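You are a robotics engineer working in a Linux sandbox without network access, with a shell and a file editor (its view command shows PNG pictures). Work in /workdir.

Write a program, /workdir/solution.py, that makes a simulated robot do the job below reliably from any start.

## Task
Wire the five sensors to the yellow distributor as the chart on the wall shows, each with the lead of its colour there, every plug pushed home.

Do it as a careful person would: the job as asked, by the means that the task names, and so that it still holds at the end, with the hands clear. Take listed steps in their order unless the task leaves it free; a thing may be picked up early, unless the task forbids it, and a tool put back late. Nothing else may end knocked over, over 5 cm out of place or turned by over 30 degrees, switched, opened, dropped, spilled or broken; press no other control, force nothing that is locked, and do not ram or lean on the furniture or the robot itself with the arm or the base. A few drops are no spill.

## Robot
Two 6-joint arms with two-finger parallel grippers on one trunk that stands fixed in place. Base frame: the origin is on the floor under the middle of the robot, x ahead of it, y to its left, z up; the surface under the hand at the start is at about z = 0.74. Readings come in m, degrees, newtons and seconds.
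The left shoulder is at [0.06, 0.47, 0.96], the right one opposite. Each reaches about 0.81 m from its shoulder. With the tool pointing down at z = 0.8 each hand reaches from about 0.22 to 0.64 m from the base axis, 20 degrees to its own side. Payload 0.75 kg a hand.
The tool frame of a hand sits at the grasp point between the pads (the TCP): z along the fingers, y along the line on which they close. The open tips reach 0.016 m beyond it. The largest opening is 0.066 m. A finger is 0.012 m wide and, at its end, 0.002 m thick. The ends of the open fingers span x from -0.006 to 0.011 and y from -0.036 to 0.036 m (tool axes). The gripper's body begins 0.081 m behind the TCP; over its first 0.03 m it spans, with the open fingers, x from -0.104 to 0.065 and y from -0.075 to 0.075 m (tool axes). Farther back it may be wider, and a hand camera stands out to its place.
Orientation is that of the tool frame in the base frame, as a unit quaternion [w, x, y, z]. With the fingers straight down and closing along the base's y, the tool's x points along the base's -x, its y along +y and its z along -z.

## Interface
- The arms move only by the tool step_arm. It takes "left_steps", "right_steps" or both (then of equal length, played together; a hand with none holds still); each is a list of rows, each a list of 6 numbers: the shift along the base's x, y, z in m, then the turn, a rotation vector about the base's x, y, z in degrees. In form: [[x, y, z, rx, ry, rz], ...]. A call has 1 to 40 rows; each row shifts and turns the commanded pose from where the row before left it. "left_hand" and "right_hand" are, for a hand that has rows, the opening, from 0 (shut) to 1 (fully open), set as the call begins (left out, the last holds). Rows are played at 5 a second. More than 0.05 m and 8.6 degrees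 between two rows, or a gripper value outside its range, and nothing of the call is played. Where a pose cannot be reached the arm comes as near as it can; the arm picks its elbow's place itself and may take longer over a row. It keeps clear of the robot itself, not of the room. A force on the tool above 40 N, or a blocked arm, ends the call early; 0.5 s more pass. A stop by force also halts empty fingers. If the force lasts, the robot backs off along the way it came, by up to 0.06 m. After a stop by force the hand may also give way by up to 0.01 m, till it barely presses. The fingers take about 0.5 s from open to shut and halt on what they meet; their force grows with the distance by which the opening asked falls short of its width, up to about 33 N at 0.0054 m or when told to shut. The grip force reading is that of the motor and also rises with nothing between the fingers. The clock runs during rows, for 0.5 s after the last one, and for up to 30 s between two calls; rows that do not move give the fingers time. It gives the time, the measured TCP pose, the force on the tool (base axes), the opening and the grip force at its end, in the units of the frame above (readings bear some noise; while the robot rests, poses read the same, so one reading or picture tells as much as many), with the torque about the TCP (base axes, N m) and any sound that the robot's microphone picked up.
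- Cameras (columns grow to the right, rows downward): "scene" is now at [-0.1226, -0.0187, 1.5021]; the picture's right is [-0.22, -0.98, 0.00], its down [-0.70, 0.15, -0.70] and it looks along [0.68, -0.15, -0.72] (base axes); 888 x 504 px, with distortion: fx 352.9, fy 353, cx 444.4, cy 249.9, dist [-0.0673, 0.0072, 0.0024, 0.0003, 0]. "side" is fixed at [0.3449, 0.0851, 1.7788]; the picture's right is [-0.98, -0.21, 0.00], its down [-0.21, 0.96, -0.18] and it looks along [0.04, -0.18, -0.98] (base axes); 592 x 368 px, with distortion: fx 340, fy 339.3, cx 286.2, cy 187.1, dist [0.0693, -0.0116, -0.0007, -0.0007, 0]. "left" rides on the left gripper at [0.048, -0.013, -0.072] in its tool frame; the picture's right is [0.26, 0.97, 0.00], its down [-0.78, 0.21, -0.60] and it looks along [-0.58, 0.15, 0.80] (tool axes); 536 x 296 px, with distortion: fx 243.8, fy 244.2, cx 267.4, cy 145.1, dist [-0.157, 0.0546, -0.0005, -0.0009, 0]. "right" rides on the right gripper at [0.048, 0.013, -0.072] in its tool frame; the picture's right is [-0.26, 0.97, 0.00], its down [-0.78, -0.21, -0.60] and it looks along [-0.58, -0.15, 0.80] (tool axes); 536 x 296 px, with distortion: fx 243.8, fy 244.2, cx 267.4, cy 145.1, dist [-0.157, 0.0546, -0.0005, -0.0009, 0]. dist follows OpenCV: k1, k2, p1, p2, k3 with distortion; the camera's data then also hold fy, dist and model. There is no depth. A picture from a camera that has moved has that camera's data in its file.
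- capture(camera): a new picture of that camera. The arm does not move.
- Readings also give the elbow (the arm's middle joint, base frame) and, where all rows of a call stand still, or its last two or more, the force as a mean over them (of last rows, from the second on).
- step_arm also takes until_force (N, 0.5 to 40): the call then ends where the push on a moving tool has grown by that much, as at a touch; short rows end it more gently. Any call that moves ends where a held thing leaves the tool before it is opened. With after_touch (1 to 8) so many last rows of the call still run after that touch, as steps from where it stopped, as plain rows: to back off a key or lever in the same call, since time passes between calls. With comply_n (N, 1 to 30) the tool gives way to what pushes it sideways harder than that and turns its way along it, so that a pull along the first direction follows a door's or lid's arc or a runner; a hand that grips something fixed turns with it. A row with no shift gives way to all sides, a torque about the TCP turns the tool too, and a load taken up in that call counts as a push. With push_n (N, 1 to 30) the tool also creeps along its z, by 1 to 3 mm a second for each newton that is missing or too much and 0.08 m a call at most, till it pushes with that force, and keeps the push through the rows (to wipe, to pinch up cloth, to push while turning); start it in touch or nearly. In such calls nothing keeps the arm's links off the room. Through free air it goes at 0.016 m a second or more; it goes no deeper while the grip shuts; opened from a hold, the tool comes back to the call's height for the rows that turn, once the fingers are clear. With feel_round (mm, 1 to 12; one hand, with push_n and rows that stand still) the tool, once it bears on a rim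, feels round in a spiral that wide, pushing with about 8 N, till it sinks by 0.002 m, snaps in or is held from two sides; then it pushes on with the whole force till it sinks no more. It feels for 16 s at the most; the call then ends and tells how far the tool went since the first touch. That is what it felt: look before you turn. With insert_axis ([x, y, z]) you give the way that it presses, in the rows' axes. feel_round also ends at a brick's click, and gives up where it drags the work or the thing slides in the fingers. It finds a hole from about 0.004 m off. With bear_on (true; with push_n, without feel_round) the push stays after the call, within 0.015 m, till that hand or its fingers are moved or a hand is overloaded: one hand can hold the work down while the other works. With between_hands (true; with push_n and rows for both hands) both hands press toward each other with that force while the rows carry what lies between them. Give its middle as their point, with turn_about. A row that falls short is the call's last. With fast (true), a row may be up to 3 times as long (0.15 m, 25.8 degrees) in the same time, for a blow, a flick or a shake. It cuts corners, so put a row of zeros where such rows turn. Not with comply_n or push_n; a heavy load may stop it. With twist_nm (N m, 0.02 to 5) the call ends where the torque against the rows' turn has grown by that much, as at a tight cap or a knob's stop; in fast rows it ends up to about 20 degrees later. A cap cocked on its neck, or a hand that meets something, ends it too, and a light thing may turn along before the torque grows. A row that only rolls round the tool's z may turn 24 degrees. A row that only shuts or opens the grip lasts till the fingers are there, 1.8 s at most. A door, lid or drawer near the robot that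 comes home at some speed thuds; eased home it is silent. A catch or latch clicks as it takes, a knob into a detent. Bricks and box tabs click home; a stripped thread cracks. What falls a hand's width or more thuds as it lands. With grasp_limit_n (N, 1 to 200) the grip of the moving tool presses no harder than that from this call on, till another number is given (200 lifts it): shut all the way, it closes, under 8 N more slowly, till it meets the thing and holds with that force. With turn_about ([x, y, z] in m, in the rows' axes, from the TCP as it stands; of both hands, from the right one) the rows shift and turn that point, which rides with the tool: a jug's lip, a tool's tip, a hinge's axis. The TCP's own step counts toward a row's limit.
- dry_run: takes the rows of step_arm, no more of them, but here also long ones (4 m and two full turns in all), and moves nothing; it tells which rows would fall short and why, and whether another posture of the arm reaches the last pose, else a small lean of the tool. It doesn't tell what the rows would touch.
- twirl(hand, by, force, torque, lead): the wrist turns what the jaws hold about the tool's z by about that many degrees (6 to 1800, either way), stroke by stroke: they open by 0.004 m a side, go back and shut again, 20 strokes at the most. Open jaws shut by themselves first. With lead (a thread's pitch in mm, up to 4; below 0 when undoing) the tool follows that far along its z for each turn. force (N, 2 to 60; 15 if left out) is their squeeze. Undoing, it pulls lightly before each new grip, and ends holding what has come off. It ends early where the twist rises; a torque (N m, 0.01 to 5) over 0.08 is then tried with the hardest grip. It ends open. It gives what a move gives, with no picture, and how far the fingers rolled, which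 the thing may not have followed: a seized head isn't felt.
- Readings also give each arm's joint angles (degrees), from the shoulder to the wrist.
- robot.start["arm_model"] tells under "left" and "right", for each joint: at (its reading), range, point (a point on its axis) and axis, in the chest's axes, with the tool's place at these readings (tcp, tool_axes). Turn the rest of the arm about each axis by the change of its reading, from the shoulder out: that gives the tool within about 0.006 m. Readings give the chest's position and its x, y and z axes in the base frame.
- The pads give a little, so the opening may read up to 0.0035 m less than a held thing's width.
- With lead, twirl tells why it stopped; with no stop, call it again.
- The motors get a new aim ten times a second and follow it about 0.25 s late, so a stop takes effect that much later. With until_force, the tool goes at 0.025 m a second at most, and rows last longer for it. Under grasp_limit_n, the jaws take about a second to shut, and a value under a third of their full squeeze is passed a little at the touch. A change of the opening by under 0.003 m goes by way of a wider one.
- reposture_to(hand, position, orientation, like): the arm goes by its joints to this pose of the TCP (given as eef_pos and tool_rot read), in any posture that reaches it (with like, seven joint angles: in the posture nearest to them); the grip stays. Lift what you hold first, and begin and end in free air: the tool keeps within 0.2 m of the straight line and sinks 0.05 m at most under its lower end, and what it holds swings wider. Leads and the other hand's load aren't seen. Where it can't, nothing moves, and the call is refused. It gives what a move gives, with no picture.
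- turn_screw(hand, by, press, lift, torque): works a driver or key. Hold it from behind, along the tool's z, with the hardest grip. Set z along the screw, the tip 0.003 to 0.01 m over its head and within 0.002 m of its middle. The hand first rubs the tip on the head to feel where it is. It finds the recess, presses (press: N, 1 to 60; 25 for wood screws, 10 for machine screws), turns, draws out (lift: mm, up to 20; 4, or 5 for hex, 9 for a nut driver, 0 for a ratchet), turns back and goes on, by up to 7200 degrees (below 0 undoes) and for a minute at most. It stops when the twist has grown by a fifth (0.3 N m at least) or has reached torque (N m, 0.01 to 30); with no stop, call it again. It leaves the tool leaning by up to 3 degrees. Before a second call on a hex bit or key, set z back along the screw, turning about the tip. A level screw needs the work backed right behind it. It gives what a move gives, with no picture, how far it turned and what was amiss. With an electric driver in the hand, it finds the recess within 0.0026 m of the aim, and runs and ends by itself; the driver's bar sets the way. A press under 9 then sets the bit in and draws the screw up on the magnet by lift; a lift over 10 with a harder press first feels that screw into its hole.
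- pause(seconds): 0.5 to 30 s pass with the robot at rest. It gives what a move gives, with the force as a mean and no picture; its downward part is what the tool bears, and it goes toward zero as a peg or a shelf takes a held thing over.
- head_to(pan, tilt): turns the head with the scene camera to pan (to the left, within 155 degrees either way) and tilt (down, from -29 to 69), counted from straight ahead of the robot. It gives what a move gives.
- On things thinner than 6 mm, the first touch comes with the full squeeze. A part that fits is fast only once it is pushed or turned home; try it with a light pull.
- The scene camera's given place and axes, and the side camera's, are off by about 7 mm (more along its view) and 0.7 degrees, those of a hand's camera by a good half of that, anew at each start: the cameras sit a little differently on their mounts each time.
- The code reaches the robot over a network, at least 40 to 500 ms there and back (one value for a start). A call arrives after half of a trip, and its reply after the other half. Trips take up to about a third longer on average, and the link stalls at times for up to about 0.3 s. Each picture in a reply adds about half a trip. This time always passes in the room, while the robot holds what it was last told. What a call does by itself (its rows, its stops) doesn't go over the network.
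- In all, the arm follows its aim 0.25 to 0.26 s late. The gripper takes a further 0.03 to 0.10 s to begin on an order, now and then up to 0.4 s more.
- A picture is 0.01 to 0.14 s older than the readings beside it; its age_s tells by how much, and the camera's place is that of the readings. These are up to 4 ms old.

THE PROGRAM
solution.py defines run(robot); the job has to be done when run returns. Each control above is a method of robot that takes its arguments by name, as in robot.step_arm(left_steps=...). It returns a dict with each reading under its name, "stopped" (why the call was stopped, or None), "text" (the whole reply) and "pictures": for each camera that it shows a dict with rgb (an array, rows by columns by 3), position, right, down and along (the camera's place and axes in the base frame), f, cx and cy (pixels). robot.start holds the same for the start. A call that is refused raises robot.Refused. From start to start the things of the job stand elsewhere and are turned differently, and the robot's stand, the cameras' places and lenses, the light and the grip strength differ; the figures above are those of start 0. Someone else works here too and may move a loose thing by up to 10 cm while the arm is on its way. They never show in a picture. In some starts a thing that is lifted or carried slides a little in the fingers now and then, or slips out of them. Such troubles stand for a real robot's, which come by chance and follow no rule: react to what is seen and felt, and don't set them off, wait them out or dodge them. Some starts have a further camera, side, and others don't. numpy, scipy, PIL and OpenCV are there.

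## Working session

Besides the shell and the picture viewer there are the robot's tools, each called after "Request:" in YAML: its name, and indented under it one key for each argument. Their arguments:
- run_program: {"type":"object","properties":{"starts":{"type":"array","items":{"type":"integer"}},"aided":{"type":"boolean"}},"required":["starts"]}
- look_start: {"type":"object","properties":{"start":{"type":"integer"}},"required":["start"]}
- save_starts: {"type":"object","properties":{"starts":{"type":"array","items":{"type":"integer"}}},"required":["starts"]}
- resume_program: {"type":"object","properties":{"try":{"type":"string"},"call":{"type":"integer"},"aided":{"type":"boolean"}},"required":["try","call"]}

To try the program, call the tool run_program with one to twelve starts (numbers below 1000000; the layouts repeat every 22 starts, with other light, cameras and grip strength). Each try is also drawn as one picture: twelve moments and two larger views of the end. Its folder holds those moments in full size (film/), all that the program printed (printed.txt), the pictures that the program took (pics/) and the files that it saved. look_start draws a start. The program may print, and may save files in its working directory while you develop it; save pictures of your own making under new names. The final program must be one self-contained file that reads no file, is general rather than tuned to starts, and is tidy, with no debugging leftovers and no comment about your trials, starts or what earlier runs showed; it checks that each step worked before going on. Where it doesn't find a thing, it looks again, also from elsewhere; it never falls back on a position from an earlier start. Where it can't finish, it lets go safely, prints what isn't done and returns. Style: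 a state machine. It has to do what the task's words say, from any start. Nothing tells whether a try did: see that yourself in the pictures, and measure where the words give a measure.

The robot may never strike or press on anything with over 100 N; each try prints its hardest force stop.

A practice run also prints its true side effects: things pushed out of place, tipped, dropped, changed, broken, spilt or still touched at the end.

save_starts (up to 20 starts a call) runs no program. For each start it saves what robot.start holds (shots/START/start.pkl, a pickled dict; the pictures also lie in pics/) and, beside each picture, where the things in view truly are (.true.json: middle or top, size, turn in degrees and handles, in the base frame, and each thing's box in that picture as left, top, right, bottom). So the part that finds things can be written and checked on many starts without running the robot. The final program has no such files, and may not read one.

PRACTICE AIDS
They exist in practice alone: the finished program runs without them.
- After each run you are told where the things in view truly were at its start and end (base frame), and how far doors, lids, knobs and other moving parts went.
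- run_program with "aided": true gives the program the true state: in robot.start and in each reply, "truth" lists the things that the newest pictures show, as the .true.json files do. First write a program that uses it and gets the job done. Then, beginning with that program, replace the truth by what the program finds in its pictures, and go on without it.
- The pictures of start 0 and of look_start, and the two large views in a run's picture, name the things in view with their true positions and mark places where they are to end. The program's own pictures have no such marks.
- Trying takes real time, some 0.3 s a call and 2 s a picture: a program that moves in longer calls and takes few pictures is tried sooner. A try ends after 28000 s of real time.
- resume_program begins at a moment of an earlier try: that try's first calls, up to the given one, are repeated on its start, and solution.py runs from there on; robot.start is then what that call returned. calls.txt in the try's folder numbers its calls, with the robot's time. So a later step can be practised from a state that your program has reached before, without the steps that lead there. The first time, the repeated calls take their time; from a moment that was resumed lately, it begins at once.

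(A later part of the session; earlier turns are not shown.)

Request:
run_program:
  starts: [43,44,45,51]
  aided: true

```text
start 43: the program ran to its end; ended at 2712 s after 1501 calls; force stops 8, the hardest at 52 N; side effects: none; picture: runs/027_start43/film.png
truly, at the start (base frame, m): yellow lead middle [0.322, -0.347, 0.743]; yellow plug middle [0.24, -0.291, 0.746], turned -111.0 degrees; yellow plug middle [0.223, -0.334, 0.746], turned -111.0 degrees; blue lead middle [0.509, 0.188, 0.743]; blue plug middle [0.425, 0.242, 0.746], turned -110.0 degrees; blue plug middle [0.41, 0.198, 0.746], turned -110.0 degrees; orange lead middle [0.437, 0.13, 0.743]; orange plug middle [0.341, 0.159, 0.746], turned -94.0 degrees; orange plug middle [0.338, 0.114, 0.746], turned -94.0 degrees; grey lead middle [0.423, -0.354, 0.743]; grey plug middle [0.324, -0.351, 0.746], turned -77.0 degrees; grey plug middle [0.332, -0.397, 0.746], turned -79.0 degrees; black lead middle [0.396, 0.29, 0.743]; black plug middle [0.297, 0.307, 0.746], turned -86.0 degrees; black plug middle [0.3, 0.261, 0.746], turned -86.0 degrees
truly, at the end (base frame, m): yellow lead middle [0.459, 0.012, 0.822]; yellow plug middle [0.369, 0.038, 0.795], turned -86.0 degrees; yellow plug middle [0.485, -0.074, 0.785], turned 3.0 degrees; blue lead middle [0.427, -0.052, 0.799]; blue plug middle [0.37, -0.027, 0.792], turned -92.0 degrees; blue plug middle [0.484, -0.011, 0.788], turned 18.0 degrees; orange lead middle [0.441, -0.127, 0.801]; orange plug middle [0.37, -0.09, 0.784], turned -110.0 degrees; orange plug middle [0.485, -0.139, 0.786], turned -11.0 degrees; grey lead middle [0.451, -0.108, 0.803]; grey plug middle [0.369, -0.154, 0.787], turned -90.0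 degrees; grey plug middle [0.485, -0.043, 0.786], turned 167.0 degrees; black lead middle [0.418, -0.149, 0.858]; black plug middle [0.369, -0.216, 0.787], turned -87.0 degrees; black plug middle [0.484, -0.17, 0.788], turned 20.0 degrees

start 44: the program ran to its end; ended at 2270 s after 1266 calls; force stops 2, the hardest at 40 N; side effects: none; picture: runs/027_start44/film.png
truly, at the start (base frame, m): yellow lead middle [0.46, -0.347, 0.743]; yellow plug middle [0.387, -0.281, 0.746], turned -119.0 degrees; yellow plug middle [0.364, -0.321, 0.746], turned -119.0 degrees; blue lead middle [0.468, 0.192, 0.744]; blue plug middle [0.389, 0.253, 0.746], turned -115.0 degrees; blue plug middle [0.37, 0.211, 0.746], turned -114.0 degrees; orange lead middle [0.361, 0.098, 0.744]; orange plug middle [0.272, 0.056, 0.746], turned -55.0 degrees; orange plug middle [0.299, 0.018, 0.746], turned -54.0 degrees; grey lead middle [0.321, -0.325, 0.743]; grey plug middle [0.229, -0.279, 0.746], turned -79.0 degrees; grey plug middle [0.239, -0.324, 0.746], turned -79.0 degrees; black lead middle [0.368, 0.203, 0.743]; black plug middle [0.27, 0.22, 0.746], turned -86.0 degrees; black plug middle [0.273, 0.174, 0.746], turned -86.0 degrees
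truly, at the end (base frame, m): yellow lead middle [0.433, -0.001, 0.797]; yellow plug middle [0.369, 0.038, 0.796], turned -85.0 degrees; yellow plug middle [0.485, -0.073, 0.786], turned 57.0 degrees; blue lead middle [0.425, -0.013, 0.806]; blue plug middle [0.485, -0.01, 0.785], turned 57.0 degrees; blue plug middle [0.369, -0.026, 0.789], turned 9.0 degrees; orange lead middle [0.443, -0.081, 0.842]; orange plug middle [0.485, -0.138, 0.785], turned -12.0 degrees; orange plug middle [0.368, -0.089, 0.784], turned -6.0 degrees; grey lead middle [0.422, 0.004, 0.782]; grey plug middle [0.484, -0.041, 0.786], turned -102.0 degrees; grey plug middle [0.358, -0.056, 0.753], turned -128.0 degrees; black lead middle [0.43, -0.171, 0.802]; black plug middle [0.485, -0.17, 0.785], turned -114.0 degrees; black plug middle [0.369, -0.218, 0.785], turned -179.0 degrees

start 45: the program ran to its end; ended at 2533 s after 1369 calls; force stops 5, the hardest at 59 N; side effects: none; picture: runs/027_start45/film.png
truly, at the start (base frame, m): yellow lead middle [0.47, -0.303, 0.743]; yellow plug middle [0.374, -0.274, 0.746], turned -93.0 degrees; yellow plug middle [0.372, -0.32, 0.746], turned -93.0 degrees; blue lead middle [0.396, 0.219, 0.743]; blue plug middle [0.3, 0.247, 0.746], turned -93.0 degrees; blue plug middle [0.297, 0.201, 0.746], turned -93.0 degrees; orange lead middle [0.27, 0.082, 0.744]; orange plug middle [0.219, 0.063, 0.746], turned -106.0 degrees; orange plug middle [0.206, 0.019, 0.746], turned -106.0 degrees; grey lead middle [0.3, -0.393, 0.743]; grey plug middle [0.238, -0.314, 0.746], turned -129.0 degrees; grey plug middle [0.209, -0.35, 0.746], turned -129.0 degrees; black lead middle [0.394, 0.356, 0.743]; black plug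 middle [0.294, 0.363, 0.746], turned -81.0 degrees; black plug middle [0.302, 0.318, 0.746], turned -81.0 degrees
truly, at the end (base frame, m): yellow lead middle [0.359, -0.038, 0.816]; yellow plug middle [0.435, -0.074, 0.785], turned 88.0 degrees; yellow plug middle [0.318, 0.038, 0.796], turned -59.0 degrees; blue lead middle [0.36, -0.026, 0.796]; blue plug middle [0.318, -0.027, 0.79], turned -124.0 degrees; blue plug middle [0.434, -0.009, 0.786], turned -21.0 degrees; orange lead middle [0.389, -0.119, 0.811]; orange plug middle [0.435, -0.138, 0.785], turned -125.0 degrees; orange plug middle [0.319, -0.09, 0.783], turned 180.0 degrees; grey lead middle [0.369, -0.102, 0.805]; grey plug middle [0.319, -0.154, 0.787], turned 23.0 degrees; grey plug middle [0.434, -0.042, 0.786], turned -17.0 degrees; black lead middle [0.378, -0.217, 0.825]; black plug middle [0.319, -0.218, 0.785], turned -115.0 degrees; black plug middle [0.435, -0.17, 0.785], turned 115.0 degrees; nozzle shaft middle [0.181, -0.815, 0.777], turned -90.0 degrees

start 51: the program ran to its end; ended at 2471 s after 1135 calls; force stops 3, the hardest at 52 N; side effects: wp black lead a is still touched; wp black lead is still touched; picture: runs/027_start51/film.png
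truly, at the start (base frame, m): yellow lead middle [0.347, -0.239, 0.743]; yellow plug middle [0.274, -0.168, 0.746], turned -108.0 degrees; yellow plug middle [0.26, -0.212, 0.746], turned -108.0 degrees; blue lead middle [0.407, 0.21, 0.743]; blue plug middle [0.337, 0.282, 0.746], turned -122.0 degrees; blue plug middle [0.312, 0.243, 0.746], turned -122.0 degrees; orange lead middle [0.347, 0.087, 0.748]; orange plug middle [0.275, 0.154, 0.746], turned -122.0 degrees; orange plug middle [0.251, 0.115, 0.746], turned -122.0 degrees; grey lead middle [0.446, -0.401, 0.743]; grey plug middle [0.346, -0.398, 0.746], turned -78.0 degrees; grey plug middle [0.356, -0.443, 0.746], turned -78.0 degrees; black lead middle [0.505, 0.235, 0.743]; black plug middle [0.411, 0.267, 0.746], turned -95.0 degrees; black plug middle [0.407, 0.221, 0.746], turned -95.0 degrees
truly, at the end (base frame, m): yellow lead middle [0.421, 0.026, 0.868]; yellow plug middle [0.485, -0.023, 0.785], turned 179.0 degrees; yellow plug middle [0.369, 0.088, 0.795], turned -65.0 degrees; blue lead middle [0.426, 0.004, 0.805]; blue plug middle [0.485, 0.039, 0.787], turned 17.0 degrees; blue plug middle [0.369, 0.024, 0.789], turned -75.0 degrees; orange lead middle [0.438, -0.035, 0.848]; orange plug middle [0.485, -0.088, 0.785], turned -105.0 degrees; orange plug middle [0.369, -0.04, 0.783], turned -100.0 degrees; grey lead middle [0.412, -0.05, 0.843]; grey plug middle [0.484, 0.008, 0.786], turned 73.0 degrees; grey plug middle [0.369, -0.104, 0.787], turned 14.0 degrees; black lead middle [0.422, -0.129, 0.798]; black plug middle [0.485, -0.12, 0.786], turned -154.0 degrees; black plug middle [0.369, -0.168, 0.785], turned -134.0 degrees
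```

```bash
cd /workdir && for s in 43 44 45 51; do echo "--- $s"; grep -o "== [a-z_]*" runs/027_start$s/log.txt | sort | uniq -c | tr '\n' ' '; echo; grep -o "Setback: .*" runs/027_start$s/log.txt | sort | uniq -c; grep -c "not arrived" runs/027_start$s/log.txt; tail -n 2 runs/027_start$s/log.txt; done; cat dev/brief.sh; cat tmp/cost.py
```

```text
--- 43
     18 == aim      22 == calibrate      10 == carry      27 == choose     270 == find      20 == guess       1 == hand_on      10 == insert       1 == inspect       1 == memorise      17 == plan       3 == press      21 == recover      10 == release       8 == straighten       1 == survey      15 == take 
     14 Setback: no plug of the blue lead is found where it can be gripped.
      4 Setback: the blue plug is not where it was expected.
      1 Setback: the left arm was stopped on its way.
      2 Setback: the right arm was stopped on its way.
2
[1501 2712] WATCHDOG
[1501 2712] wall 2668 cpu 90
--- 44
     41 == aim       5 == brush       9 == calibrate      18 == carry      17 == choose      80 == find      10 == guess       2 == hand_on      19 == insert       2 == inspect       1 == memorise      21 == plan       4 == press       8 == recover      12 == release       4 == reseat      13 == straighten       1 == survey      17 == take       1 == unplug 
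      4 Setback: no plug of the blue lead is found where it can be gripped.
      2 Setback: no plug of the grey lead is found where it can be gripped.
      1 Setback: the fingers don't get round the grey plug.
      1 Setback: the left arm doesn't get through.
2
[1266 2270] WATCHDOG
[1266 2270] wall 3300 cpu 81
--- 45
     33 == aim       1 == brush      13 == calibrate      17 == carry      23 == choose     121 == find      10 == guess       1 == hand_on      16 == insert       2 == inspect       1 == memorise      20 == plan       6 == press      12 == recover      15 == release       1 == reseat      15 == straighten       1 == survey      19 == take       3 == unplug 
      1 Setback: no plug of the blue lead is found where it can be gripped.
      4 Setback: no plug of the grey lead is found where it can be gripped.
      1 Setback: the blue plug is not where it was expected.
      1 Setback: the fingers don't get round the black plug.
      1 Setback: the grey plug is not where it was expected.
      2 Setback: the left arm doesn't get through.
      1 Setback: the left arm was stopped on its way.
      1 Setback: there is no free way for the right arm.
4
[1369 2533] WATCHDOG
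[1369 2533] wall 3301 cpu 81
--- 51
     47 == aim       6 == brush       2 == calibrate      18 == carry       7 == choose      35 == find       4 == guess      21 == insert       1 == memorise      15 == plan       2 == press       1 == recover      13 == release       4 == reseat      16 == straighten       1 == survey      13 == take       3 == unplug 
      1 Setback: the right arm was stopped on its way.
2
[1135 2471] WATCHDOG
[1135 2471] wall 3311 cpu 57
#!/bin/bash
# brief.sh RUN from to
awk -F'[][ ]' -v a=${2:-0} -v b=${3:-9999} '$2>=a && $2<=b' /workdir/runs/$1/log.txt | grep -vE "depth|low look|near|width|eased|== plan|== take|== find|== carry|== insert|== reseat|== calibrate|== recover|mouths|  truth|^\[[0-9 ]*\] \[" | sed 's/Plug((//; s/, score=[-0-9.]*)//; s/[(),]//g; s/\[ /[/g; s/ stopped in row.*//; s/ the \(left\|right\) went//' | cut -c1-150
import sys,glob,pickle,collections
for d in sorted(glob.glob(f'/workdir/runs/{sys.argv[1]}_start*')):
    log,extra=pickle.load(open(f'{d}/log.pkl','rb')); S=extra['states']; C=collections.OrderedDict()
    for a,b in zip(S,S[1:]+[(len(log),)]):
        k='end' if a[1] in('inspect','press') else (a[2] or 'init')[:3]
        C.setdefault(k,[0,''])[0]+=b[0]-a[0]
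        ch={'take':'t','reseat':'r','hand_on':'h','brush':'b','unplug':'U','release':'*%s'%a[3],'recover':'!','guess':'g','press':'p','inspect':'I'}.get(a[1],'')
        C[k][1]+=ch
    print(d[-7:],S[-1][6][:2].round(2),' '.join('%s %d %s'%(k,*v) for k,v in C.items() if k!='ini'))
```

```bash
cd /workdir && cut -c1-170 runs/027_start45/log.txt | grep -v "seen \|mouths" | head -230
```

```text
[0 0] == survey None None 
[4 7] == calibrate None None 
[51 104] [ 0.323 -0.089 -0. 0. ] [7, 7] 15
[51 104] == memorise None None 
[76 145] == choose None None wall 114 cpu 5
[78 147] == find blue 7 
[81 151] == plan blue 7 
[81 151] == take blue 7 
[81 151] take left [42. 0.] False Plug(([0.28 , 0.249, 0.744]), ([-0.996, 0.063, -0.062]), score=0.923) carry
[83 154] near 2 1.422 0.932
[88 162] near 3 1.417 0.751
[88 162] grip error [-0.983 0.833 -2.629] 0.056 -1.641
[89 164] width 0.010
[89 164] == carry blue 7 
[89 164] carry -35.0 0.461 0.0 [-39.78 -13.273 7.271 92.838 -54.597 -83.252]
[89 164] landing Plug(([0.358, 0.172, 0.746]), ([0.174, 0.985, 0. ]), score=2.525)
[92 178] == aim blue 7 
[93 178] hover [21.898 -0.211 28.936] [0.745 0.002 0.667] 1.705 [-35. 48.134] 24.940
[98 186] low look [-0.089 -0.043 -0.198] [0 1 6 7 8 9] [0.28 0.225 0.048] 1.615
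[98 186] == insert blue 7 
[102 193]  depth [-0.414 -0.115 -1.383] [1.4, -1.1, -1.7]
[103 200]  > the left went: [0.000, -0.000, -0.005] | stopped in row 3 (left): it sank and bears again, or is held from two sides
[103 200]  depth [ 0.242 -0.498 -7.983] [0.8, 1.1, -1.4]
[104 202]  > heard: snap
[104 202]  depth [ -0.438 -0.254 -10.431] [-2.6, 6.1, 17.0]
[104 202] == release blue 7 
[107 208]  truth [([0.319, -0.025, 0.789], -126.0, 1), ([0.362, 0.096, 0.746], -96.0, 88)]
[107 208] == find blue 0 
[110 215] == plan blue 0 
[110 215] == take blue 0 
[110 215] take left [5.157 0. ] False Plug(([0.364, 0.12 , 0.744]), ([ 0.006, 0.999, -0.041]), score=0.913) carry
[112 223] near 3 1.431 0.949
[117 230] near 3 1.474 0.942
[117 230] grip error [ 1.208 1.011 -1.07 ] 0.123 -5.739
[118 233] width 0.010
[118 233] == carry blue 0 
[118 233] carry -20.0 0.706 0.0 [ -7.769 -2.453 3.981 68.54 -28.469 -134.888]
[119 239] == aim blue 0 
[120 239] hover [30.05 0.03 13.434] [0.99 0.003 0.143] 1.476 [-20. 81.789] 26.008
[124 245] low look [0. 0. 0.] [] [ 0.133 -0.081 0.088] 1.242
[124 245] == straighten blue 0 
[130 255] stand 15.598 [0.276 0.52 ]
[139 266] stood 9 [15.692 -3.107]
[141 269] == aim blue 0 
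[142 269] hover [18.356 -0.462 31.566] [ 0.652 -0.011 0.758] 1.746 [-20. 40.728] 23.776
[147 277] low look [-0.336 0.088 -0.512] [0 1 2 3 4] [-0.267 0.278 0.257] 1.569
[147 277] == insert blue 0 
[152 286]  depth [-1.048 0.473 -1.903] [-0.4, 2.0, -0.3]
[153 293]  > the left went: [0.000, 0.000, -0.006] | heard: snap | stopped in row 3 (left): it sank and bears again, or is held from two sides
[154 295]  depth [ -0.191 0.316 -10.691] [-3.0, 4.3, 16.4]
[154 295] == release blue 0 
[157 301]  truth [([0.318, -0.026, 0.789], -126.0, 2), ([0.435, -0.009, 0.785], -21.0, 1)]
[157 301] == choose blue 0 wall 352 cpu 9
[160 306] == find grey 9 
[163 311] == plan grey 9 
[163 311] == take grey 9 
[163 311] take right [42. 0.] False Plug(([ 0.197, -0.335, 0.741]), ([-0.757, 0.623, -0.197]), score=0.845) carry
[165 315] near 3 1.347 0.588
[170 322] near 3 1.373 0.653
[170 322] grip error [ 0.531 1.167 -3.165] 1.819 -0.810
[171 324] width 0.010
[171 324] == carry grey 9 
[171 324] carry -25.0 0.785 0.0 [ 66.668 -0.539 -29.468 -91.086 11.678 118.37 ]
[171 324] landing Plug(([ 0.275, -0.346, 0.746]), ([-0.242, -0.97 , 0. ]), score=2.672)
[171 324] Setback: there is no free way for the right arm.
[171 324] == recover grey 9 
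[177 338] eased 0.011 5.8
[182 348] == calibrate grey 9 
[182 348] [ 0.323 -0.089 -0. 0. ] [7, 7] 15
[182 348] == choose grey 9 wall 411 cpu 12
[184 350] == find grey 9 
[187 354] == plan grey 9 
[187 354] == take grey 9 
[187 354] take right [25.21 0. ] False Plug(([ 0.226, -0.299, 0.743]), ([-0.861, 0.505, -0.067]), score=0.883) carry
[189 357] near 3 1.093 0.634
[194 364] near 3 1.207 0.673
[194 364] grip error [ 1.658 -0.235 -2.309] 0.217 -1.345
[195 367] width 0.010
[195 367] == carry grey 9 
[195 367] carry -29.999 0.685 0.005 [ 50.011 8.839 -29.425 -84.288 27.1 106.502]
[195 367] landing Plug(([ 0.33 , -0.352, 0.746]), ([ 0.035, -0.999, 0. ]), score=2.603)
[198 381] == aim grey 9 
[199 381] hover [27.714 -1.155 21.775] [ 0.901 -0.004 0.434] 1.728 [-30. 64.305] 25.990
[202 385] low look [-0.609 0.569 0.192] [ 2 3 4 5 9 10] [ 0.075 0.085 -0.173] 1.813
[202 385] == straighten grey 9 
[208 396] stand 6.967 [-0.199 -0.867]
[215 404] stood 7 [ 4.519 -1.143]
[217 407] == aim grey 9 
[218 407] hover [26.697 -1.493 23.59 ] [0.86 0.003 0.511] 1.781 [-30. 59.299] 25.834
[221 411] low look [-0.468 0.57 -0.104] [ 2 3 4 5 9 10] [-0.009 0.486 0.278] 1.780
[221 411] == straighten grey 9 
[224 416] stand 4.460 [ 0.078 -0.434]
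[227 419] stood 3 [ 2.311 -1.356]
[229 422] == aim grey 9 
[230 422] hover [26.681 -1.095 24.006] [ 0.861 -0. 0.508] 1.769 [-30. 59.476] 26.104
[233 427] low look [-0.457 0.344 0.12 ] [ 2 3 4 5 9 10] [-0.169 0.109 -0.049] 1.784
[233 427] == straighten grey 9 
[237 434] stand 4.635 [-0.078 -3.054]
[244 442] stood 7 [ 4.68 -2.556]
[246 445] == aim grey 9 
[247 445] hover [24.272 -1.276 27.557] [ 0.783 -0.005 0.622] 1.769 [-30. 51.506] 26.195
[251 451] low look [-0.402 0.562 -0.12 ] [ 2 3 4 5 9 10] [-0.026 0.235 -0.296] 1.813
[251 451] == insert grey 9 
[256 460]  depth [-0.161 -0.081 -3.41 ] [-0.1, -0.6, 0.2]
[257 467]  > the right went: [-0.000, 0.000, -0.004] | heard: snap | stopped in row 3 (right): it sank and bears again, or is held from two sides
[258 469]  depth [ -1. 0.474 -10.272] [-4.7, -10.1, 20.5]
[258 469] == release grey 9 
[261 475]  truth [([0.319, -0.154, 0.787], -120.0, 1), ([0.356, -0.364, 0.748], -6.0, 81)]
[261 475] == find grey 1 
[264 480] == plan grey 1 
[264 480] == take grey 1 
[264 480] take right [42. 0.] False Plug(([ 0.354, -0.387, 0.742]), ([-0.288, -0.953, -0.095]), score=0.895) carry
[266 486] near 3 1.091 0.712
[271 494] near 3 1.239 0.759
[271 494] grip error [-0.825 2.313 -5.608] 4.052 -8.453
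[272 496] width 0.010
[272 496] == carry grey 1 
[272 496] carry 85.0 0.865 0.003 [ 2.499 -4.588 -14.438 77.276 -36.15 -60.203]
[273 502] == aim grey 1 
[274 502] hover [20.39 0.138 28.072] [0.679 0.003 0.734] 1.489 [85. 42.787] 22.710
[277 506] low look [-0.39 0.239 -0.476] [1 6] [0.513 0.287 0.016] 1.665
[277 506] == insert grey 1 
[279 511]  depth [ 0.176 -0.049 -4.032] [0.4, 1.0, -0.9]
[280 516]  > the right went: [0.0, 0.000, -0.004] | heard: snap | stopped in row 3 (right): it sank and bears again, or is held from two sides
[281 518]  depth [ 0.325 0.804 -10.713] [-5.7, -7.0, 19.5]
[281 518] == release grey 1 
[284 524]  truth [([0.319, -0.154, 0.787], -120.0, 0), ([0.435, -0.042, 0.785], 41.0, 1)]
[284 524] == choose grey 1 wall 666 cpu 17
[287 530] == find yellow 6 
[290 534] == plan yellow 6 
[290 534] == take yellow 6 
[290 534] take right [25.21 0. ] False Plug(([ 0.354, -0.318, 0.745]), ([-0.999, 0.034, -0.039]), score=0.910) carry
[292 537] near 3 1.275 0.968
[297 544] near 2 1.316 0.974
[297 544] grip error [-1.075 -0.976 -2.127] 2.998 -4.192
[298 546] width 0.010
[298 546] == carry yellow 6 
[298 546] carry 35.0 0.430 0.095 [ 52.947 -4.05 -1.124 -95.352 -37.944 91.436]
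[298 546] landing Plug(([0.434, 0.132, 0.746]), ([0.766, 0.643, 0. ]), score=1.885)
[301 560] == aim yellow 6 
[302 560] hover [25.665 -0.324 20.817] [0.901 0.001 0.434] 1.666 [35. 64.296] 23.727
[305 565] low look [-0.389 0.373 -1.091] [0 1 6] [-0.206 0.167 -0.042] 1.655
[305 565] == straighten yellow 6 
[311 575] stand 6.362 [-0.104 -2.092]
[318 583] stood 7 [ 6.883 -4.302]
[320 587] == aim yellow 6 
[321 587] hover [16.125 -0.047 31.788] [0.588 0.021 0.808] 1.672 [35. 36.047] 22.247
[326 594] low look [-0.56 0.267 -0.524] [0 1 2 6] [-0.427 0.203 0.158] 1.624
[326 594] == insert yellow 6 
[330 602]  depth [ 0.998 0.463 -2.796] [-0.3, -0.8, -0.6]
[331 611]  > the right went: [-0.001, -0.001, -0.007] | heard: snap | stopped in row 3 (right): it sank and bears again, or is held from two sides
[332 613]  depth [ 0.615 -0.282 -10.859] [-2.8, -5.5, 18.1]
[332 613] == release yellow 6 
[335 619]  truth [([0.45, 0.135, 0.746], 155.0, 90), ([0.319, 0.038, 0.795], -54.0, 1)]
[335 619] == find yellow 2 
[339 628] == plan yellow 2 
[339 628] == take yellow 2 
[339 628] take left [5.157 0. ] False Plug(([0.463, 0.157, 0.746]), ([ 0.448, 0.894, -0.029]), score=0.898) carry
[341 632] near 3 1.562 0.946
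[348 643] near 2 1.530 0.934
[348 643] grip error [-0.583 1.054 -1.519] 0.357 -2.990
[349 645] width 0.011
[349 645] == carry yellow 2 
[349 645] carry -90.0 0.134 0.368 [ -3.329 5.07 -10.883 -64.26 -21.268 13.6 ]
[350 650] == aim yellow 2 
[351 650] hover [29.871 0.171 14.219] [ 0.988 -0. 0.155] 0.992 [-90. 81.059] 26.160
[355 656] low look [0. 0. 0.] [] [-0.471 0.553 -1.267] 1.117
[355 656] == straighten yellow 2 
[361 666] stand 15.352 [1.769 2.532]
[371 677] stood 10 [13.294 -0.482]
[373 681] == aim yellow 2 
[374 681] hover [22.753 0.568 22.452] [0.855 0.005 0.518] 1.047 [-90. 58.783] 21.986
[379 688] low look [0. 0. 0.] [] [ 0.779 0.341 -0.814] 1.076
[379 688] == straighten yellow 2 
[383 696] stand 4.160 [-0.477 0.075]
[387 700] stood 4 [ 2.728 -1.468]
[389 703] == aim yellow 2 
[390 703] hover [24.182 0.193 20.719] [0.863 0.016 0.505] 1.071 [-90. 59.676] 22.066
[394 709] low look [0. 0. 0.] [] [-0.406 -0.682 0.233] 0.849
[394 709] == straighten yellow 2 
[400 719] stand 3.888 [-0.275 3.344]
[403 722] stood 3 [ 2.503 -1.479]
[405 726] == aim yellow 2 
[406 726] hover [27.854 0.47 13.623] [0.995 0.002 0.1 ] 1.377 [-90. 84.279] 24.764
[411 733] low look [0. 0. 0.] [] [-0.048 -0.231 0.211] 0.904
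[411 733] == straighten yellow 2 
[414 739] stand 15.182 [-0.123 0.962]
[425 751] stood 11 [13.277 -0.712]
[427 754] == aim yellow 2 
[428 754] hover [16.949 -0.276 32.278] [0.608 0.009 0.794] 0.946 [-90. 37.444] 23.224
[431 759] low look [0. 0. 0.] [] [-0.484 0.37 -0.845] 0.951
[433 761] low look [0. 0. 0.] [] [-2.147 -0.675 0.764] 0.945
[433 761] == insert yellow 2 
[438 771]  depth [-2.511 0.512 -4.285] [1.9, -2.0, -2.1]
[439 789]  > the left went: [0.001, 0.000, -0.007]
[439 789]  depth [ 1.138 -2.881 -15.725] [7.3, -10.5, 7.9]
[440 791]  depth [ 0.851 -2.854 -16.313] [5.1, -8.5, 14.8]
[441 793] == aim yellow 2 
[442 793] hover [18.051 1.196 28.075] [0.679 0. 0.734] 1.108 [-90. 42.77] 21.121
[447 801] low look [0. 0. 0.] [] [-1.494 -2.188 0.83 ] 0.949
[450 805] low look [0. 0. 0.] [] [1.621 0.863 0.805] 0.950
[450 805] == brush yellow 2 
[453 817] brushed [ -5.051 2.203 -10.732] [8.6, -13.2, -2.0]
[454 819] == aim yellow 2 
[455 819] hover [13.981 0.173 35.324] [0.508 0.005 0.862] 0.908 [-90. 30.509] 24.138
[460 826] low look [0. 0. 0.] [] [ 0.803 -0.022 0.145] 0.882
[460 826] == reseat yellow 2 
[460 826] reseat at Plug(([0.327, 0.227, 0.746]), ([0.5 , 0.866, 0. ]), score=0.099)
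[463 837] eased 0.011 5.6
[467 842] slide 5.289 1.314
[470 845] slide 5.653 1.360
[473 849] slide 6.166 1.381
[476 854] width 0.010
[477 854] reseated [34.588 0.284 30.296] [ 0.837 -0.011 0.547] 1.200 0.036 30.6
[479 857] == find yellow 2 
[482 861] == plan yellow 2 
[482 861] == take yellow 2 
[482 861] take left [ 42. -14.324] False Plug(([0.325, 0.257, 0.746]), ([ 0.03, 1. , -0. ]), score=0.909) carry
[484 864] near 3 1.639 0.953
[489 871] near 3 1.589 0.960
[489 871] grip error [ 1.734 0.55 -4.927] 14.208 5.499
[490 874] width 0.010
[490 874] == carry yellow 2 
[490 874] carry -90.0 0.131 0.351 [ 15.087 6.884 -28.732 -96.836 -35.142 63.936]
[491 880] == aim yellow 2 
[492 880] hover [29.605 1.089 27.632] [0.848 0.013 0.529] 1.273 [-90. 58.028] 30.600
[497 888] low look [0. 0. 0.] [] [-0.17 -1.344 -0.331] 1.233
[499 890] low look [ 1.186 0.289 -1.03 ] [9] [ 0.512 0.884 -0.356] 1.011
[499 890] == straighten yellow 2 
[505 901] stand 4.594 [-0.626 -1.365]
```

```bash
cd /workdir && python tmp/cost.py 027; dev/brief.sh 027_start43 76 330 | grep -v "grip error\|stand \|stood" | cut -c1-130 | head -90
```

```text
start43 [ 0.37 -0.09] blu 982 t*7t*0!gg!g!g!gt!g!g!g!g!g!gt!g!gt!g!g!g!gt!gg!g! gre 84 t*9!t*1 yel 81 t*6!t*2 ora 96 t*8t*4 bla 128 tht*10t*5 end 49 Ippp
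start44 [ 0.38 -0.1 ] blu 416 t*7t*0gg!g!g!gg!U!trtrbb*0t*7 gre 196 t*9t!tb*1gg!gg! yel 302 t*6tbbrrtht*2 ora 96 t*4t*8 bla 109 tht*10t*5 end 67 IppIpp
start45 [ 0.32 -0.09] blu 182 t*7t*0g!gt! gre 545 t!t*9t*1!gt!gt*9g!g!g!g!U*9gU*9t!t*1 yel 246 t*6tbrt*2 ora 139 t*4!gU*4t*8 end 85 ppIppIpp bla 94 tht!t*10t*5
start51 [ 0.37 -0.04] blu 389 t*7trtbbrU*7tb*0 gre 308 t*9t*1!ggU*1ggUbrb*1t*9 end 13 pp yel 95 t*6tr*2 ora 115 t*8t*4 bla 134 tb*10t
[79 145] == choose None None wall 109 cpu 5
[84 150] seen [0.431 0.248] [[0.412 0.2 ] 2.0 [0.428 0.244] 1.94 [0.564 0.191] 0.07]
[84 150] take left [25.21 0. ] False [0.405 0.252 0.742] [-0.943 0.321 -0.085] carry
[92 162] carry -5.0 0.791 0.0 [-42.269 -6.924 7.469 67.04 -28.949 -98.844]
[92 162] landing [0.25  0.134 0.746] [-0.616 0.788 0. ]
[95 177] == aim blue 7 
[96 177] hover [28.247 0.117 22.344] [0.911 -0.002 0.413] 1.916 [-5. 65.584] 26.943
[99 181] == straighten blue 7 
[114 200] == aim blue 7 
[115 200] hover [20.807 0.587 32.316] [0.684 -0.005 0.729] 1.764 [-5. 43.157] 26.131
[123 218]  >: [-0.000 0.000 -0.005] | heard: snap |
[124 220] == release blue 7 
[130 231] seen [0.265 0.115] [[0.298 0.093] 1.25 [0.319 0.073] 0.59]
[130 231] take left [25.21 0. ] False [0.278 0.107 0.743] [-0.804 0.58  -0.127] carry
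[144 252] carry -20.0 0.701 0.0 [-1.399 -6.985 4.426 53.284 -50.802 -51.006]
[145 257] == aim blue 0 
[146 257] hover [19.2 0.541 25.338] [0.67 -0.001 0.742] 1.601 [-20. 42.064] 19.795
[155 276]  >: [0.000 0.000 -0.006] | heard: snap |
[156 278] == release blue 0 
[159 285]  >
[159 285] Setback: the left arm was stopped on its way.
[161 288]  >
[162 290]  >
[162 290] not arrived True 0.432
[163 292]  >
[163 292] not arrived True 0.419
[163 292] == choose blue 0 wall 329 cpu 9
[169 301] seen [0.321 -0.351] [[0.329 -0.348] 1.82 [0.337 -0.392] 0.82 [0.459 -0.322] 0.17]
[169 301] take right [42. 0.] False [0.306 -0.353 0.743] [-0.972 -0.221 -0.079] carry
[176 311] carry 0.0 1.0 0.0 [41.676 -21.233 20.975 -76.945 -40.669 116.36 ]
[176 311] landing [0.251 0.006 0.746] [-0.616 0.788 0. ]
[179 325] == aim grey 9 
[180 325] hover [20.86 -0.624 29.699] [0.733 -0.002 0.68 ] 1.693 [0. 47.148] 24.610
[188 342]  >: [-0.000 0.000 -0.005] | heard: snap |
[189 344] == release grey 9 
[191 346]  >
[192 347]  >
[192 347] Setback: the right arm was stopped on its way.
[198 358] == choose grey 9 wall 428 cpu 12
[203 366] seen [0.283 0.015] [[0.283 0.016] 1.91 [0.283 0.016] 1.91 [0.291 0.018] 0.26]
[203 366] take right [5.157 0. ] False [0.26  0.023 0.743] [-0.957 0.277 -0.088] carry
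[212 385] carry 75.0 0.688 0.006 [-26.263 -9.583 19.21 68.845 -33.385 -175.597]
[213 392] == aim grey 1 
[214 392] hover [31.066 -0.918 13.204] [0.994 -0.001 0.108] 1.388 [75. 83.828] 27.379
[219 400] == straighten grey 1 
[234 418] == aim grey 1 
[235 418] hover [15.997 -0.816 33.305] [0.573 -0.003 0.82 ] 1.615 [75. 34.953] 23.350
[243 439]  >: [-0.000 -0.000 -0.007] | heard: snap |
[244 441] == release grey 1 
[247 447]  LOOSE [7 16 3 0 16 2]
[247 447] == choose grey 1 wall 589 cpu 14
[253 455] seen [0.239 -0.289] [[0.229 -0.332] 2.04 [0.246 -0.287] 1.95]
[253 455] take right [42. 0.] False [0.222 -0.282 0.743] [-0.98  0.186 -0.072] carry
[261 467] carry 5.0 0.703 0.018 [46.44 10.368 -43.823 -81.744 -11.406 82.083]
[261 467] landing [0.273 -0.132 0.746] [-0.5  -0.866 0. ]
[264 481] == aim yellow 6 
[265 481] hover [20.837 -0.275 29.922] [0.743 0.003 0.67 ] 1.782 [5. 47.969] 24.797
[274 500]  >: [-0.000 0.000 -0.006] | heard: snap |
[275 502] == release yellow 6 
[277 504]  >
[278 506]  >
[278 506] Setback: the right arm was stopped on its way.
[281 514] == choose yellow 6 wall 688 cpu 17
[286 519] seen [0.293 -0.123] [[0.299 -0.12 ] 1.74 [0.315 -0.111] 0.49 [0.322 -0.099] 0.31]
[286 519] take right [5.157 0. ] False [0.278 -0.133 0.743] [-0.84  -0.529 -0.121] carry
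[295 534] carry 95.0 0.735 0.079 [-25.526 8.507 -18.624 61.781 1.127 -125.344]
[296 540] == aim yellow 2 
[297 540] hover [28.381 -0.432 16.187] [0.913 -0.001 0.408] 1.468 [95. 65.946] 23.142
[300 544] == straighten yellow 2 
[312 559] == aim yellow 2 
[313 559] hover [22.334 -1.185 25.738] [0.671 -0.008 0.741] 1.564 [95. 42.143] 22.215
[324 584]  >: [-0.000 -0.000 -0.008] | heard: snap |
[325 586] == release yellow 2 
[328 592]  LOOSE [7 16 3 0 16 2]
[328 592] == choose yellow 2 wall 806 cpu 19
```

```bash
cd /workdir && dev/brief.sh 027_start44 76 1300 | grep -v "grip error\|stand \|stood\|landing\|== aim\|seen \[[-0-9. ]*\] \[\]\|went\|heard: snap\|== straighten\|standing [a-z]* \[0" | cut -c1-120 | awk '/hover/{print $1,"hover",$(NF-3),$(NF-2),$(NF-1),$NF;next}{print}' | head -260
```

```text
[78 138] == choose None None wall 110 cpu 5
[83 143] seen [0.375 0.207] [[0.385 0.204] 2.04 [0.404 0.245] 1.96 [0.416 0.236] 0.49]
[83 143] take left [25.21 0. ] False [0.362 0.214 0.743] [-0.906 0.418 -0.062] carry
[92 156] carry -5.0 0.700 0.0 [-35.265 -2.709 -1.326 67.272 -25.513 -93.276]
[96 hover 1.870 [-5. 63.232] 27.240
[114 hover 1.613 [-5. 55.428] 27.431
[121 206] == release blue 7 
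[127 217] seen [0.271 0.104] [[0.312 0.093] 1.95 [0.346 0.077] 0.03]
[127 217] take left [25.21 0. ] False [0.29  0.104 0.744] [-0.884 0.465 -0.048] carry
[134 228] carry -20.0 0.630 0.0 [-4.736 -6.456 7.697 72.671 -53.964 -68.019]
[136 hover 1.706 [-20. 60.372] 25.399
[151 hover 1.676 [-20. 49.02] 24.746
[162 274] == release blue 0 
[165 280] == choose blue 0 wall 327 cpu 9
[171 288] seen [0.243 -0.336] [[0.244 -0.326] 1.27 [0.236 -0.284] 0.71 [0.251 -0.329] 0.19]
[171 288] take right [42. 0.] False [0.22  -0.332 0.744] [-0.966 -0.248 -0.071] carry
[178 298] carry 0.0 1.0 0.0 [34.918 -14.186 6.263 -92.058 -27.574 120.165]
[182 hover 1.514 [0. 51.511] 25.145
[188 326] == release grey 9 
[194 339] seen [0.269 -0.3 ] [[0.302 -0.3 ] 0.51 [0.315 -0.296] 0.3 [0.359 -0.271] 0.3]
[197 343] seen [0.302 -0.3 ] [[0.3  -0.301] 1.83 [0.301 -0.299] 1.78 [0.361 -0.271] 0.1]
[197 343] take right [42. 0.] False [0.277 -0.308 0.748] [-0.957 -0.279 0.075] carry
[210 364] Setback: the fingers don't get round the grey plug.
[216 374] == choose grey 1 wall 455 cpu 14
[221 379] seen [0.345 -0.283] [[0.348 -0.274] 1.2]
[221 379] take right [5.157 27.502] False [0.33  -0.291 0.745] [-0.739 -0.673 -0.037] carry
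[229 390] carry 75.0 0.747 0.006 [-1.162 14.279 -30.539 79.196 -9.317 -70.818]
[231 hover 1.209 [75. 79.554] 26.753
[251 hover 1.289 [75. 51.934] 24.630
[261 450]  >: [0.001 0.000 -0.000]
[263 hover 1.300 [75. 50.] 24.225
[267 456] == brush grey 1 
[272 471] brushed [11.734 2.621 4.727] [-4.8 -4.7 2.8]
[274 hover 1.365 [75. 35.076] 24.046
[285 495] == release grey 1 
[288 501] == choose grey 1 wall 738 cpu 17
[294 510] seen [0.402 -0.324] [[0.393 -0.289] 1.67 [0.37  -0.329] 1.62]
[294 510] take right [42. 0.] False [0.371 -0.276 0.745] [-0.863 0.504 -0.033] carry
[302 522] carry 0.0 0.671 0.013 [58.32 -0.757 -18.277 -81.906 -20.451 70.035]
[306 hover 1.493 [0. 50.139] 24.111
[316 556] == release yellow 6 
[322 566] seen [0.272 -0.108] [[0.317 -0.13 ] 0.42 [0.329 -0.112] 0.26 [0.322 -0.12 ] 0.18]
[325 570] seen [0.317 -0.13 ] [[0.317 -0.135] 1.39 [0.326 -0.123] 0.51]
[325 570] take right [5.157 -27.502] False [0.3  -0.152 0.742] [-0.68  -0.72  -0.139] carry
[333 582] carry 95.0 0.754 0.075 [-24.214 8.332 -18.4 60.759 2.013 -132.11 ]
[335 hover 1.269 [95. 74.521] 25.630
[354 hover 1.011 [95. 52.852] 21.333
[365 642]  >: [-0.000 0.003 -0.003]
[368 hover 0.818 [95. 53.273] 19.781
[374 652] == brush yellow 2 
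[379 667] brushed [9.541 4.813 2.08 ] [-2.9 -2.3 1.5]
[381 hover 0.892 [95. 60.221] 25.926
[398 hover 1.118 [95. 50.479] 30.976
[411 725]  >: [0.000 0.000 -0.001]
[414 hover 0.933 [95. 39.332] 29.850
[421 737] == brush yellow 2 
[424 749] brushed [7.837 3.762 -0.573] [-3.9 -2.3 1.5]
[426 hover 0.964 [95. 47.388] 27.745
[438 784]  >: [-0.000 -0.000 -0.002]
[440 788] carry 95.0 0.816 0.072 [1.054 -2.601 -3.022 -4.209 2.395 7.013]
[442 hover 1.036 [95. 54.93] 27.769
[452 821]  >: [0.000 -0.000 -0.001]
[455 hover 0.848 [95. 29.828] 28.568
[471 hover 1.048 [95. 42.64] 35.340
[471 847] reseat at [0.264 0.141 0.746] [-0.259 0.966 0. ]
[482 869] slide -21.383 1.011
[485 873] slide -20.348 1.025
[488 877] slide -16.707 1.049
[492 882] reseated [2.204 -0.542 36.313] [0.056 -0.003 0.998] 0.716 0.020 33.1
[492 882] carry 100.0 0.752 0.068 [-29.346 -2.843 -14.787 -25.338 25.45 -168.767]
[495 hover 1.007 [100. -0.195] 19.839
[495 892] reseat at [0.285 -0.162 0.746] [-0. -1. 0.]
[502 908] slide -15.878 0.858
[506 913] slide -23.568 0.904
[510 918] slide -21.745 0.870
[515 924] reseated [12.929 -0.876 25.794] [0.628 -0.001 0.778] 0.629 0.015 32.7
[520 930] seen [0.285 -0.138] [[0.262 -0.054] 1.79]
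[520 930] take right [-20.054 0. ] True [0.274 -0.076 0.743] [0.469 -0.878 -0.097] hand_on
[527 943] == hand_on yellow 2 
[527 943] hand on at [0.285 -0.102 0.746] [-0. -1. 0.]
[537 959] seen [0.285 -0.078] [[0.285 -0.076] 1.49 [0.323 -0.042] 0.46 [0.433 -0.049] 0.21]
[537 959] take right [5.157 0. ] False [0.29  -0.1  0.745] [0.207 -0.978 -0.032] carry
[546 977] carry 95.0 0.765 0.072 [-34.049 4.863 -10.966 68.098 -1.388 -68.049]
[548 hover 1.250 [95. 85.811] 25.675
[574 hover 1.306 [95. 52.752] 23.096
[586 1040]  >: [-0.000 -0.002 -0.007] |
[587 1041] == release yellow 2 
[590 1048] == choose yellow 2 wall 1780 cpu 35
[596 1060] seen [0.301 0.011] [[0.309 0.012] 1.69 [0.284 0.043] 1.49 [0.322 0.017] 0.84]
[596 1060] take right [5.157 0. ] False [0.264 0.029 0.742] [-0.809 -0.576 -0.116] carry
[605 1079] carry 75.0 1.0 0.003 [-40.491 -28.249 56.434 78.074 -40.119 -143.945]
[609 hover 1.249 [75. 84.742] 28.732
[628 hover 1.459 [75. 37.551] 25.603
[637 1132]  >: [-0.000 0.000 -0.005] |
[638 1134] == release orange 4 
[644 1144] seen [0.45 -0.318] [[0.49  -0.281] 1.59 [0.499 -0.271] 0.22 [0.511 -0.232] 0.07]
[644 1144] take right [25.21 0. ] False [0.479 -0.303 0.745] [-0.437 -0.899 -0.03 ] carry
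[655 1161] carry 0.0 1.0 0.016 [36.369 -23.617 42.761 -60.461 -34.077 154.939]
[657 hover 1.428 [0. 65.76] 26.392
[676 hover 1.490 [0. 49.86] 26.379
[683 1207] == release orange 8 
[686 1213] == choose orange 8 wall 1953 cpu 40
[692 1222] seen [0.273 0.216] [[0.287 0.169] 1.97 [0.284 0.216] 1.93 [0.301 0.214] 0.08]
[692 1222] take left [25.21 0. ] False [0.262 0.167 0.744] [-0.997 -0.073 -0.008] hand_on
[700 1236] == hand_on black 10 
[700 1236] hand on at [0.285 -0.092 0.746] [-0. -1. 0.]
[714 1268] seen [0.285 -0.068] [[0.282 -0.068] 1.5 [0.284 -0.061] 1.04]
[714 1268] take right [5.157 0. ] False [0.277 -0.092 0.744] [-0.197 -0.978 -0.061] carry
[724 1288] carry 0.0 0.701 0.008 [-6.724 -24.052 47.664 -96.111 -16.288 158.56 ]
[728 hover 1.364 [0. 82.934] 28.857
[747 hover 1.682 [0. 46.876] 26.065
[757 1342] == release black 10 
[763 1354] seen [0.267 -0.364] [[0.331 -0.326] 1.86 [0.336 -0.321] 0.8]
[763 1354] take right [25.21 0. ] False [0.312 -0.341 0.744] [-0.769 -0.637 -0.06 ] carry
[771 1368] carry 65.0 0.819 0.002 [-9.079 -4.167 1.269 97.928 -30.452 -117.774]
[773 hover 1.408 [65. 64.683] 24.036
[788 hover 1.498 [65. 51.021] 23.974
[795 1407] == release black 5 
[798 1414] == choose black 5 wall 2249 cpu 51
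[798 1414] == inspect black 5 
[819 1443] doubtful [7] [7 0 9 1 6 2 4 8 10 5]
[819 1443] == press black 5 
[819 1443] standing left [85. -10.]
[825 1458] standing seen 0.226 [0.102 0.578 1.012] 1.787
[827 1461] standing grip [-0.213 -0.281 0.845]
[831 1468] == press blue 7 
[831 1468] == choose blue 7 wall 2292 cpu 54
[840 1486] seen [0.51 -0.011] [[0.535 -0.006] 0.18]
[854 1510] seen [0.26 -0.011] [[0.415 0.023] 0.47 [0.427 -0.021] 0.44 [0.408 0.013] 0.28]
[861 1523] == guess blue 7 
[861 1523] == guess blue 7 
[861 1523] Setback: no plug of the blue lead is found where it can be gripped.
[862 1527] == choose blue 7 wall 2335 cpu 55
[890 1570] == guess blue 7 
[890 1570] Setback: no plug of the blue lead is found where it can be gripped.
[891 1575] == choose blue 7 wall 2373 cpu 56
[899 1589] seen [0.51 -0.011] [[0.536 -0.004] 0.2]
[919 1623] == guess blue 7 
[919 1623] Setback: no plug of the blue lead is found where it can be gripped.
[920 1628] == choose blue 7 wall 2408 cpu 57
[925 1634] seen [0.584 -0.03 ] [[0.565 0.03 ] 0.01]
[928 1640] seen [0.51 -0.011] [[0.518 -0.034] 0.22]
[942 1666] seen [0.26 -0.011] [[0.4  0.002] 0.49 [0.408 0.034] 0.03 [0.405 0.03 ] 0.02]
[948 1674] == guess blue 7 
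[948 1674] == guess blue 7 
[948 1674] Setback: no plug of the blue lead is found where it can be gripped.
[949 1679] == choose blue 7 wall 2443 cpu 58
[951 1680] == unplug blue 7 
[951 1680] standing left [42. -75.]
[955 1688] standing seen -0.107 [0.728 0.195 2.929] 1.730
[956 1690] standing grip [-0.801 -0.187 0.089]
[958 1694] carry -80.0 0.586 0.047 [1.182 -2.617 -2.33 1.928 6.37 0.688]
[959 1696]  >
[959 1696] not arrived True 0.325
[960 1698]  >
[960 1698] not arrived True 0.319
[960 1698] Setback: the left arm doesn't get through.
[961 1705]  > heard: pop
[968 1719] == choose blue 0 wall 2494 cpu 60
[973 1724] seen [0.329 0.114] [[0.337 0.114] 1.45]
[973 1724] take left [25.21 0. ] False [0.313 0.115 0.744] [-0.996 0.045 -0.076] carry
[982 1739] carry -75.0 0.640 0.067 [4.422 -3.441 4.405 -64.965 -46.92 136.628]
[986 hover 0.908 [-75. 60.629] 27.439
[1000 hover 1.110 [-75. 57.853] 36.030
[1000 1772] reseat at [0.333 0.334 0.746] [-0.5  0.866 0. ]
[1001 1780]  > heard: pop pop
[1007 1788] slide -17.774 0.711
[1011 1793] slide -18.655 0.720
[1015 1797] slide -18.338 0.703
[1024 1811] seen [0.345 0.312] [[0.395 0.224] 1.58]
[1024 1811] take left [5.157 0. ] False [0.377 0.241 0.746] [-0.719 0.695 0.032] carry
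[1033 1824] carry -80.0 0.558 0.048 [-3.207 15.044 -30.914 -63.088 -16.335 76.771]
[1037 hover 1.266 [-80. 112.936] 27.307
[1037 1839] reseat at [0.248 0.23  0.746] [-0.707 0.707 0. ]
[1047 1858] slide 2.701 1.425
[1049 1860] reseated [23.549 0.438 31.64 ] [0.727 -0.009 0.687] 1.410 0.027 33.3
[1049 1860] carry -80.0 0.613 0.054 [9.661 0.578 -19.427 -49.617 -50.74 79.746]
[1053 hover 1.754 [-80. 47.329] 28.384
[1062 1897]  >: [-0.004 0.002 -0.005] |
[1065 hover 1.502 [-80. 41.011] 27.714
[1072 1909] == brush blue 0 
[1077 1924] brushed [1.245 2.213 -0.857] [11.0 -11.1 -0.2]
[1079 hover 1.417 [-80. 32.037] 27.185
[1090 1958]  >: [0.001 -0.000 -0.002]
[1092 hover 1.503 [-80. 26.916] 25.708
[1107 hover 1.551 [-80. 42.375] 25.050
[1112 1985] == brush blue 0 
[1116 1999] brushed [-0.901 -0.389 -2.391] [14.1 -14.3 -2.9]
[1118 hover 1.593 [-80. 42.358] 25.119
[1128 2022] == release blue 0 
[1134 2032] seen [0.408 0.132] [[0.331 0.179] 1.24 [0.409 0.075] 0.32 [0.412 0.075] 0.3]
[1134 2032] take left [42. 0.] False [0.307 0.18  0.742] [-0.989 0.024 -0.146] carry
[1142 2047] carry -5.0 0.754 0.036 [-34.61 -7.519 -4.806 70.546 -33.936 -65.851]
[1144 hover 1.786 [-5. 40.194] 24.121
[1156 2077] == release blue 7 
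[1159 2083] == choose blue 7 wall 3165 cpu 75
[1159 2083] == inspect blue 7 
[1181 2114] doubtful [9] [9 1 6 2 4 8 10 5 0 7]
[1181 2114] == press blue 7 
[1181 2114] standing right [85. -20.]
[1185 2123] standing seen 4.384 [0.995 2.733 1.179] 0.910
[1189 2129] standing grip [-0.085 -0.015 -0.682]
[1193 2137] == press grey 9 
[1193 2137] == choose grey 9 wall 3203 cpu 77
[1212 2167] seen [0.51 -0.011] [[0.56  -0.104] 0.13 [0.553 -0.093] 0.09 [0.544 -0.08 ] 0.08]
[1216 2175] seen [0.51 -0.176] [[0.599 -0.309] 0.69 [0.601 -0.293] 0.61 [0.597 -0.335] 0.28]
[1224 2191] seen [0.51 -0.342] [[0.599 -0.395] 0.63 [0.599 -0.384] 0.61 [0.597 -0.421] 0.25]
[1224 2191] == guess grey 9 
[1224 2191] == guess grey 9 
[1224 2191] Setback: no plug of the grey lead is found where it can be gripped.
[1225 2194] == choose grey 9 wall 3242 cpu 79
[1247 2229] seen [0.51 -0.176] [[0.599 -0.292] 0.53 [0.595 -0.316] 0.32 [0.594 -0.349] 0.31]
[1255 2246] seen [0.51 -0.342] [[0.599 -0.235] 0.7 [0.596 -0.393] 0.66 [0.595 -0.413] 0.38]
[1255 2246] == guess grey 9 
[1255 2246] == guess grey 9 
[1255 2246] Setback: no plug of the grey lead is found where it can be gripped.
[1256 2248] == choose grey 9 wall 3283 cpu 80
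[1266 2270] WATCHDOG
[1266 2270] wall 3300 cpu 81
```

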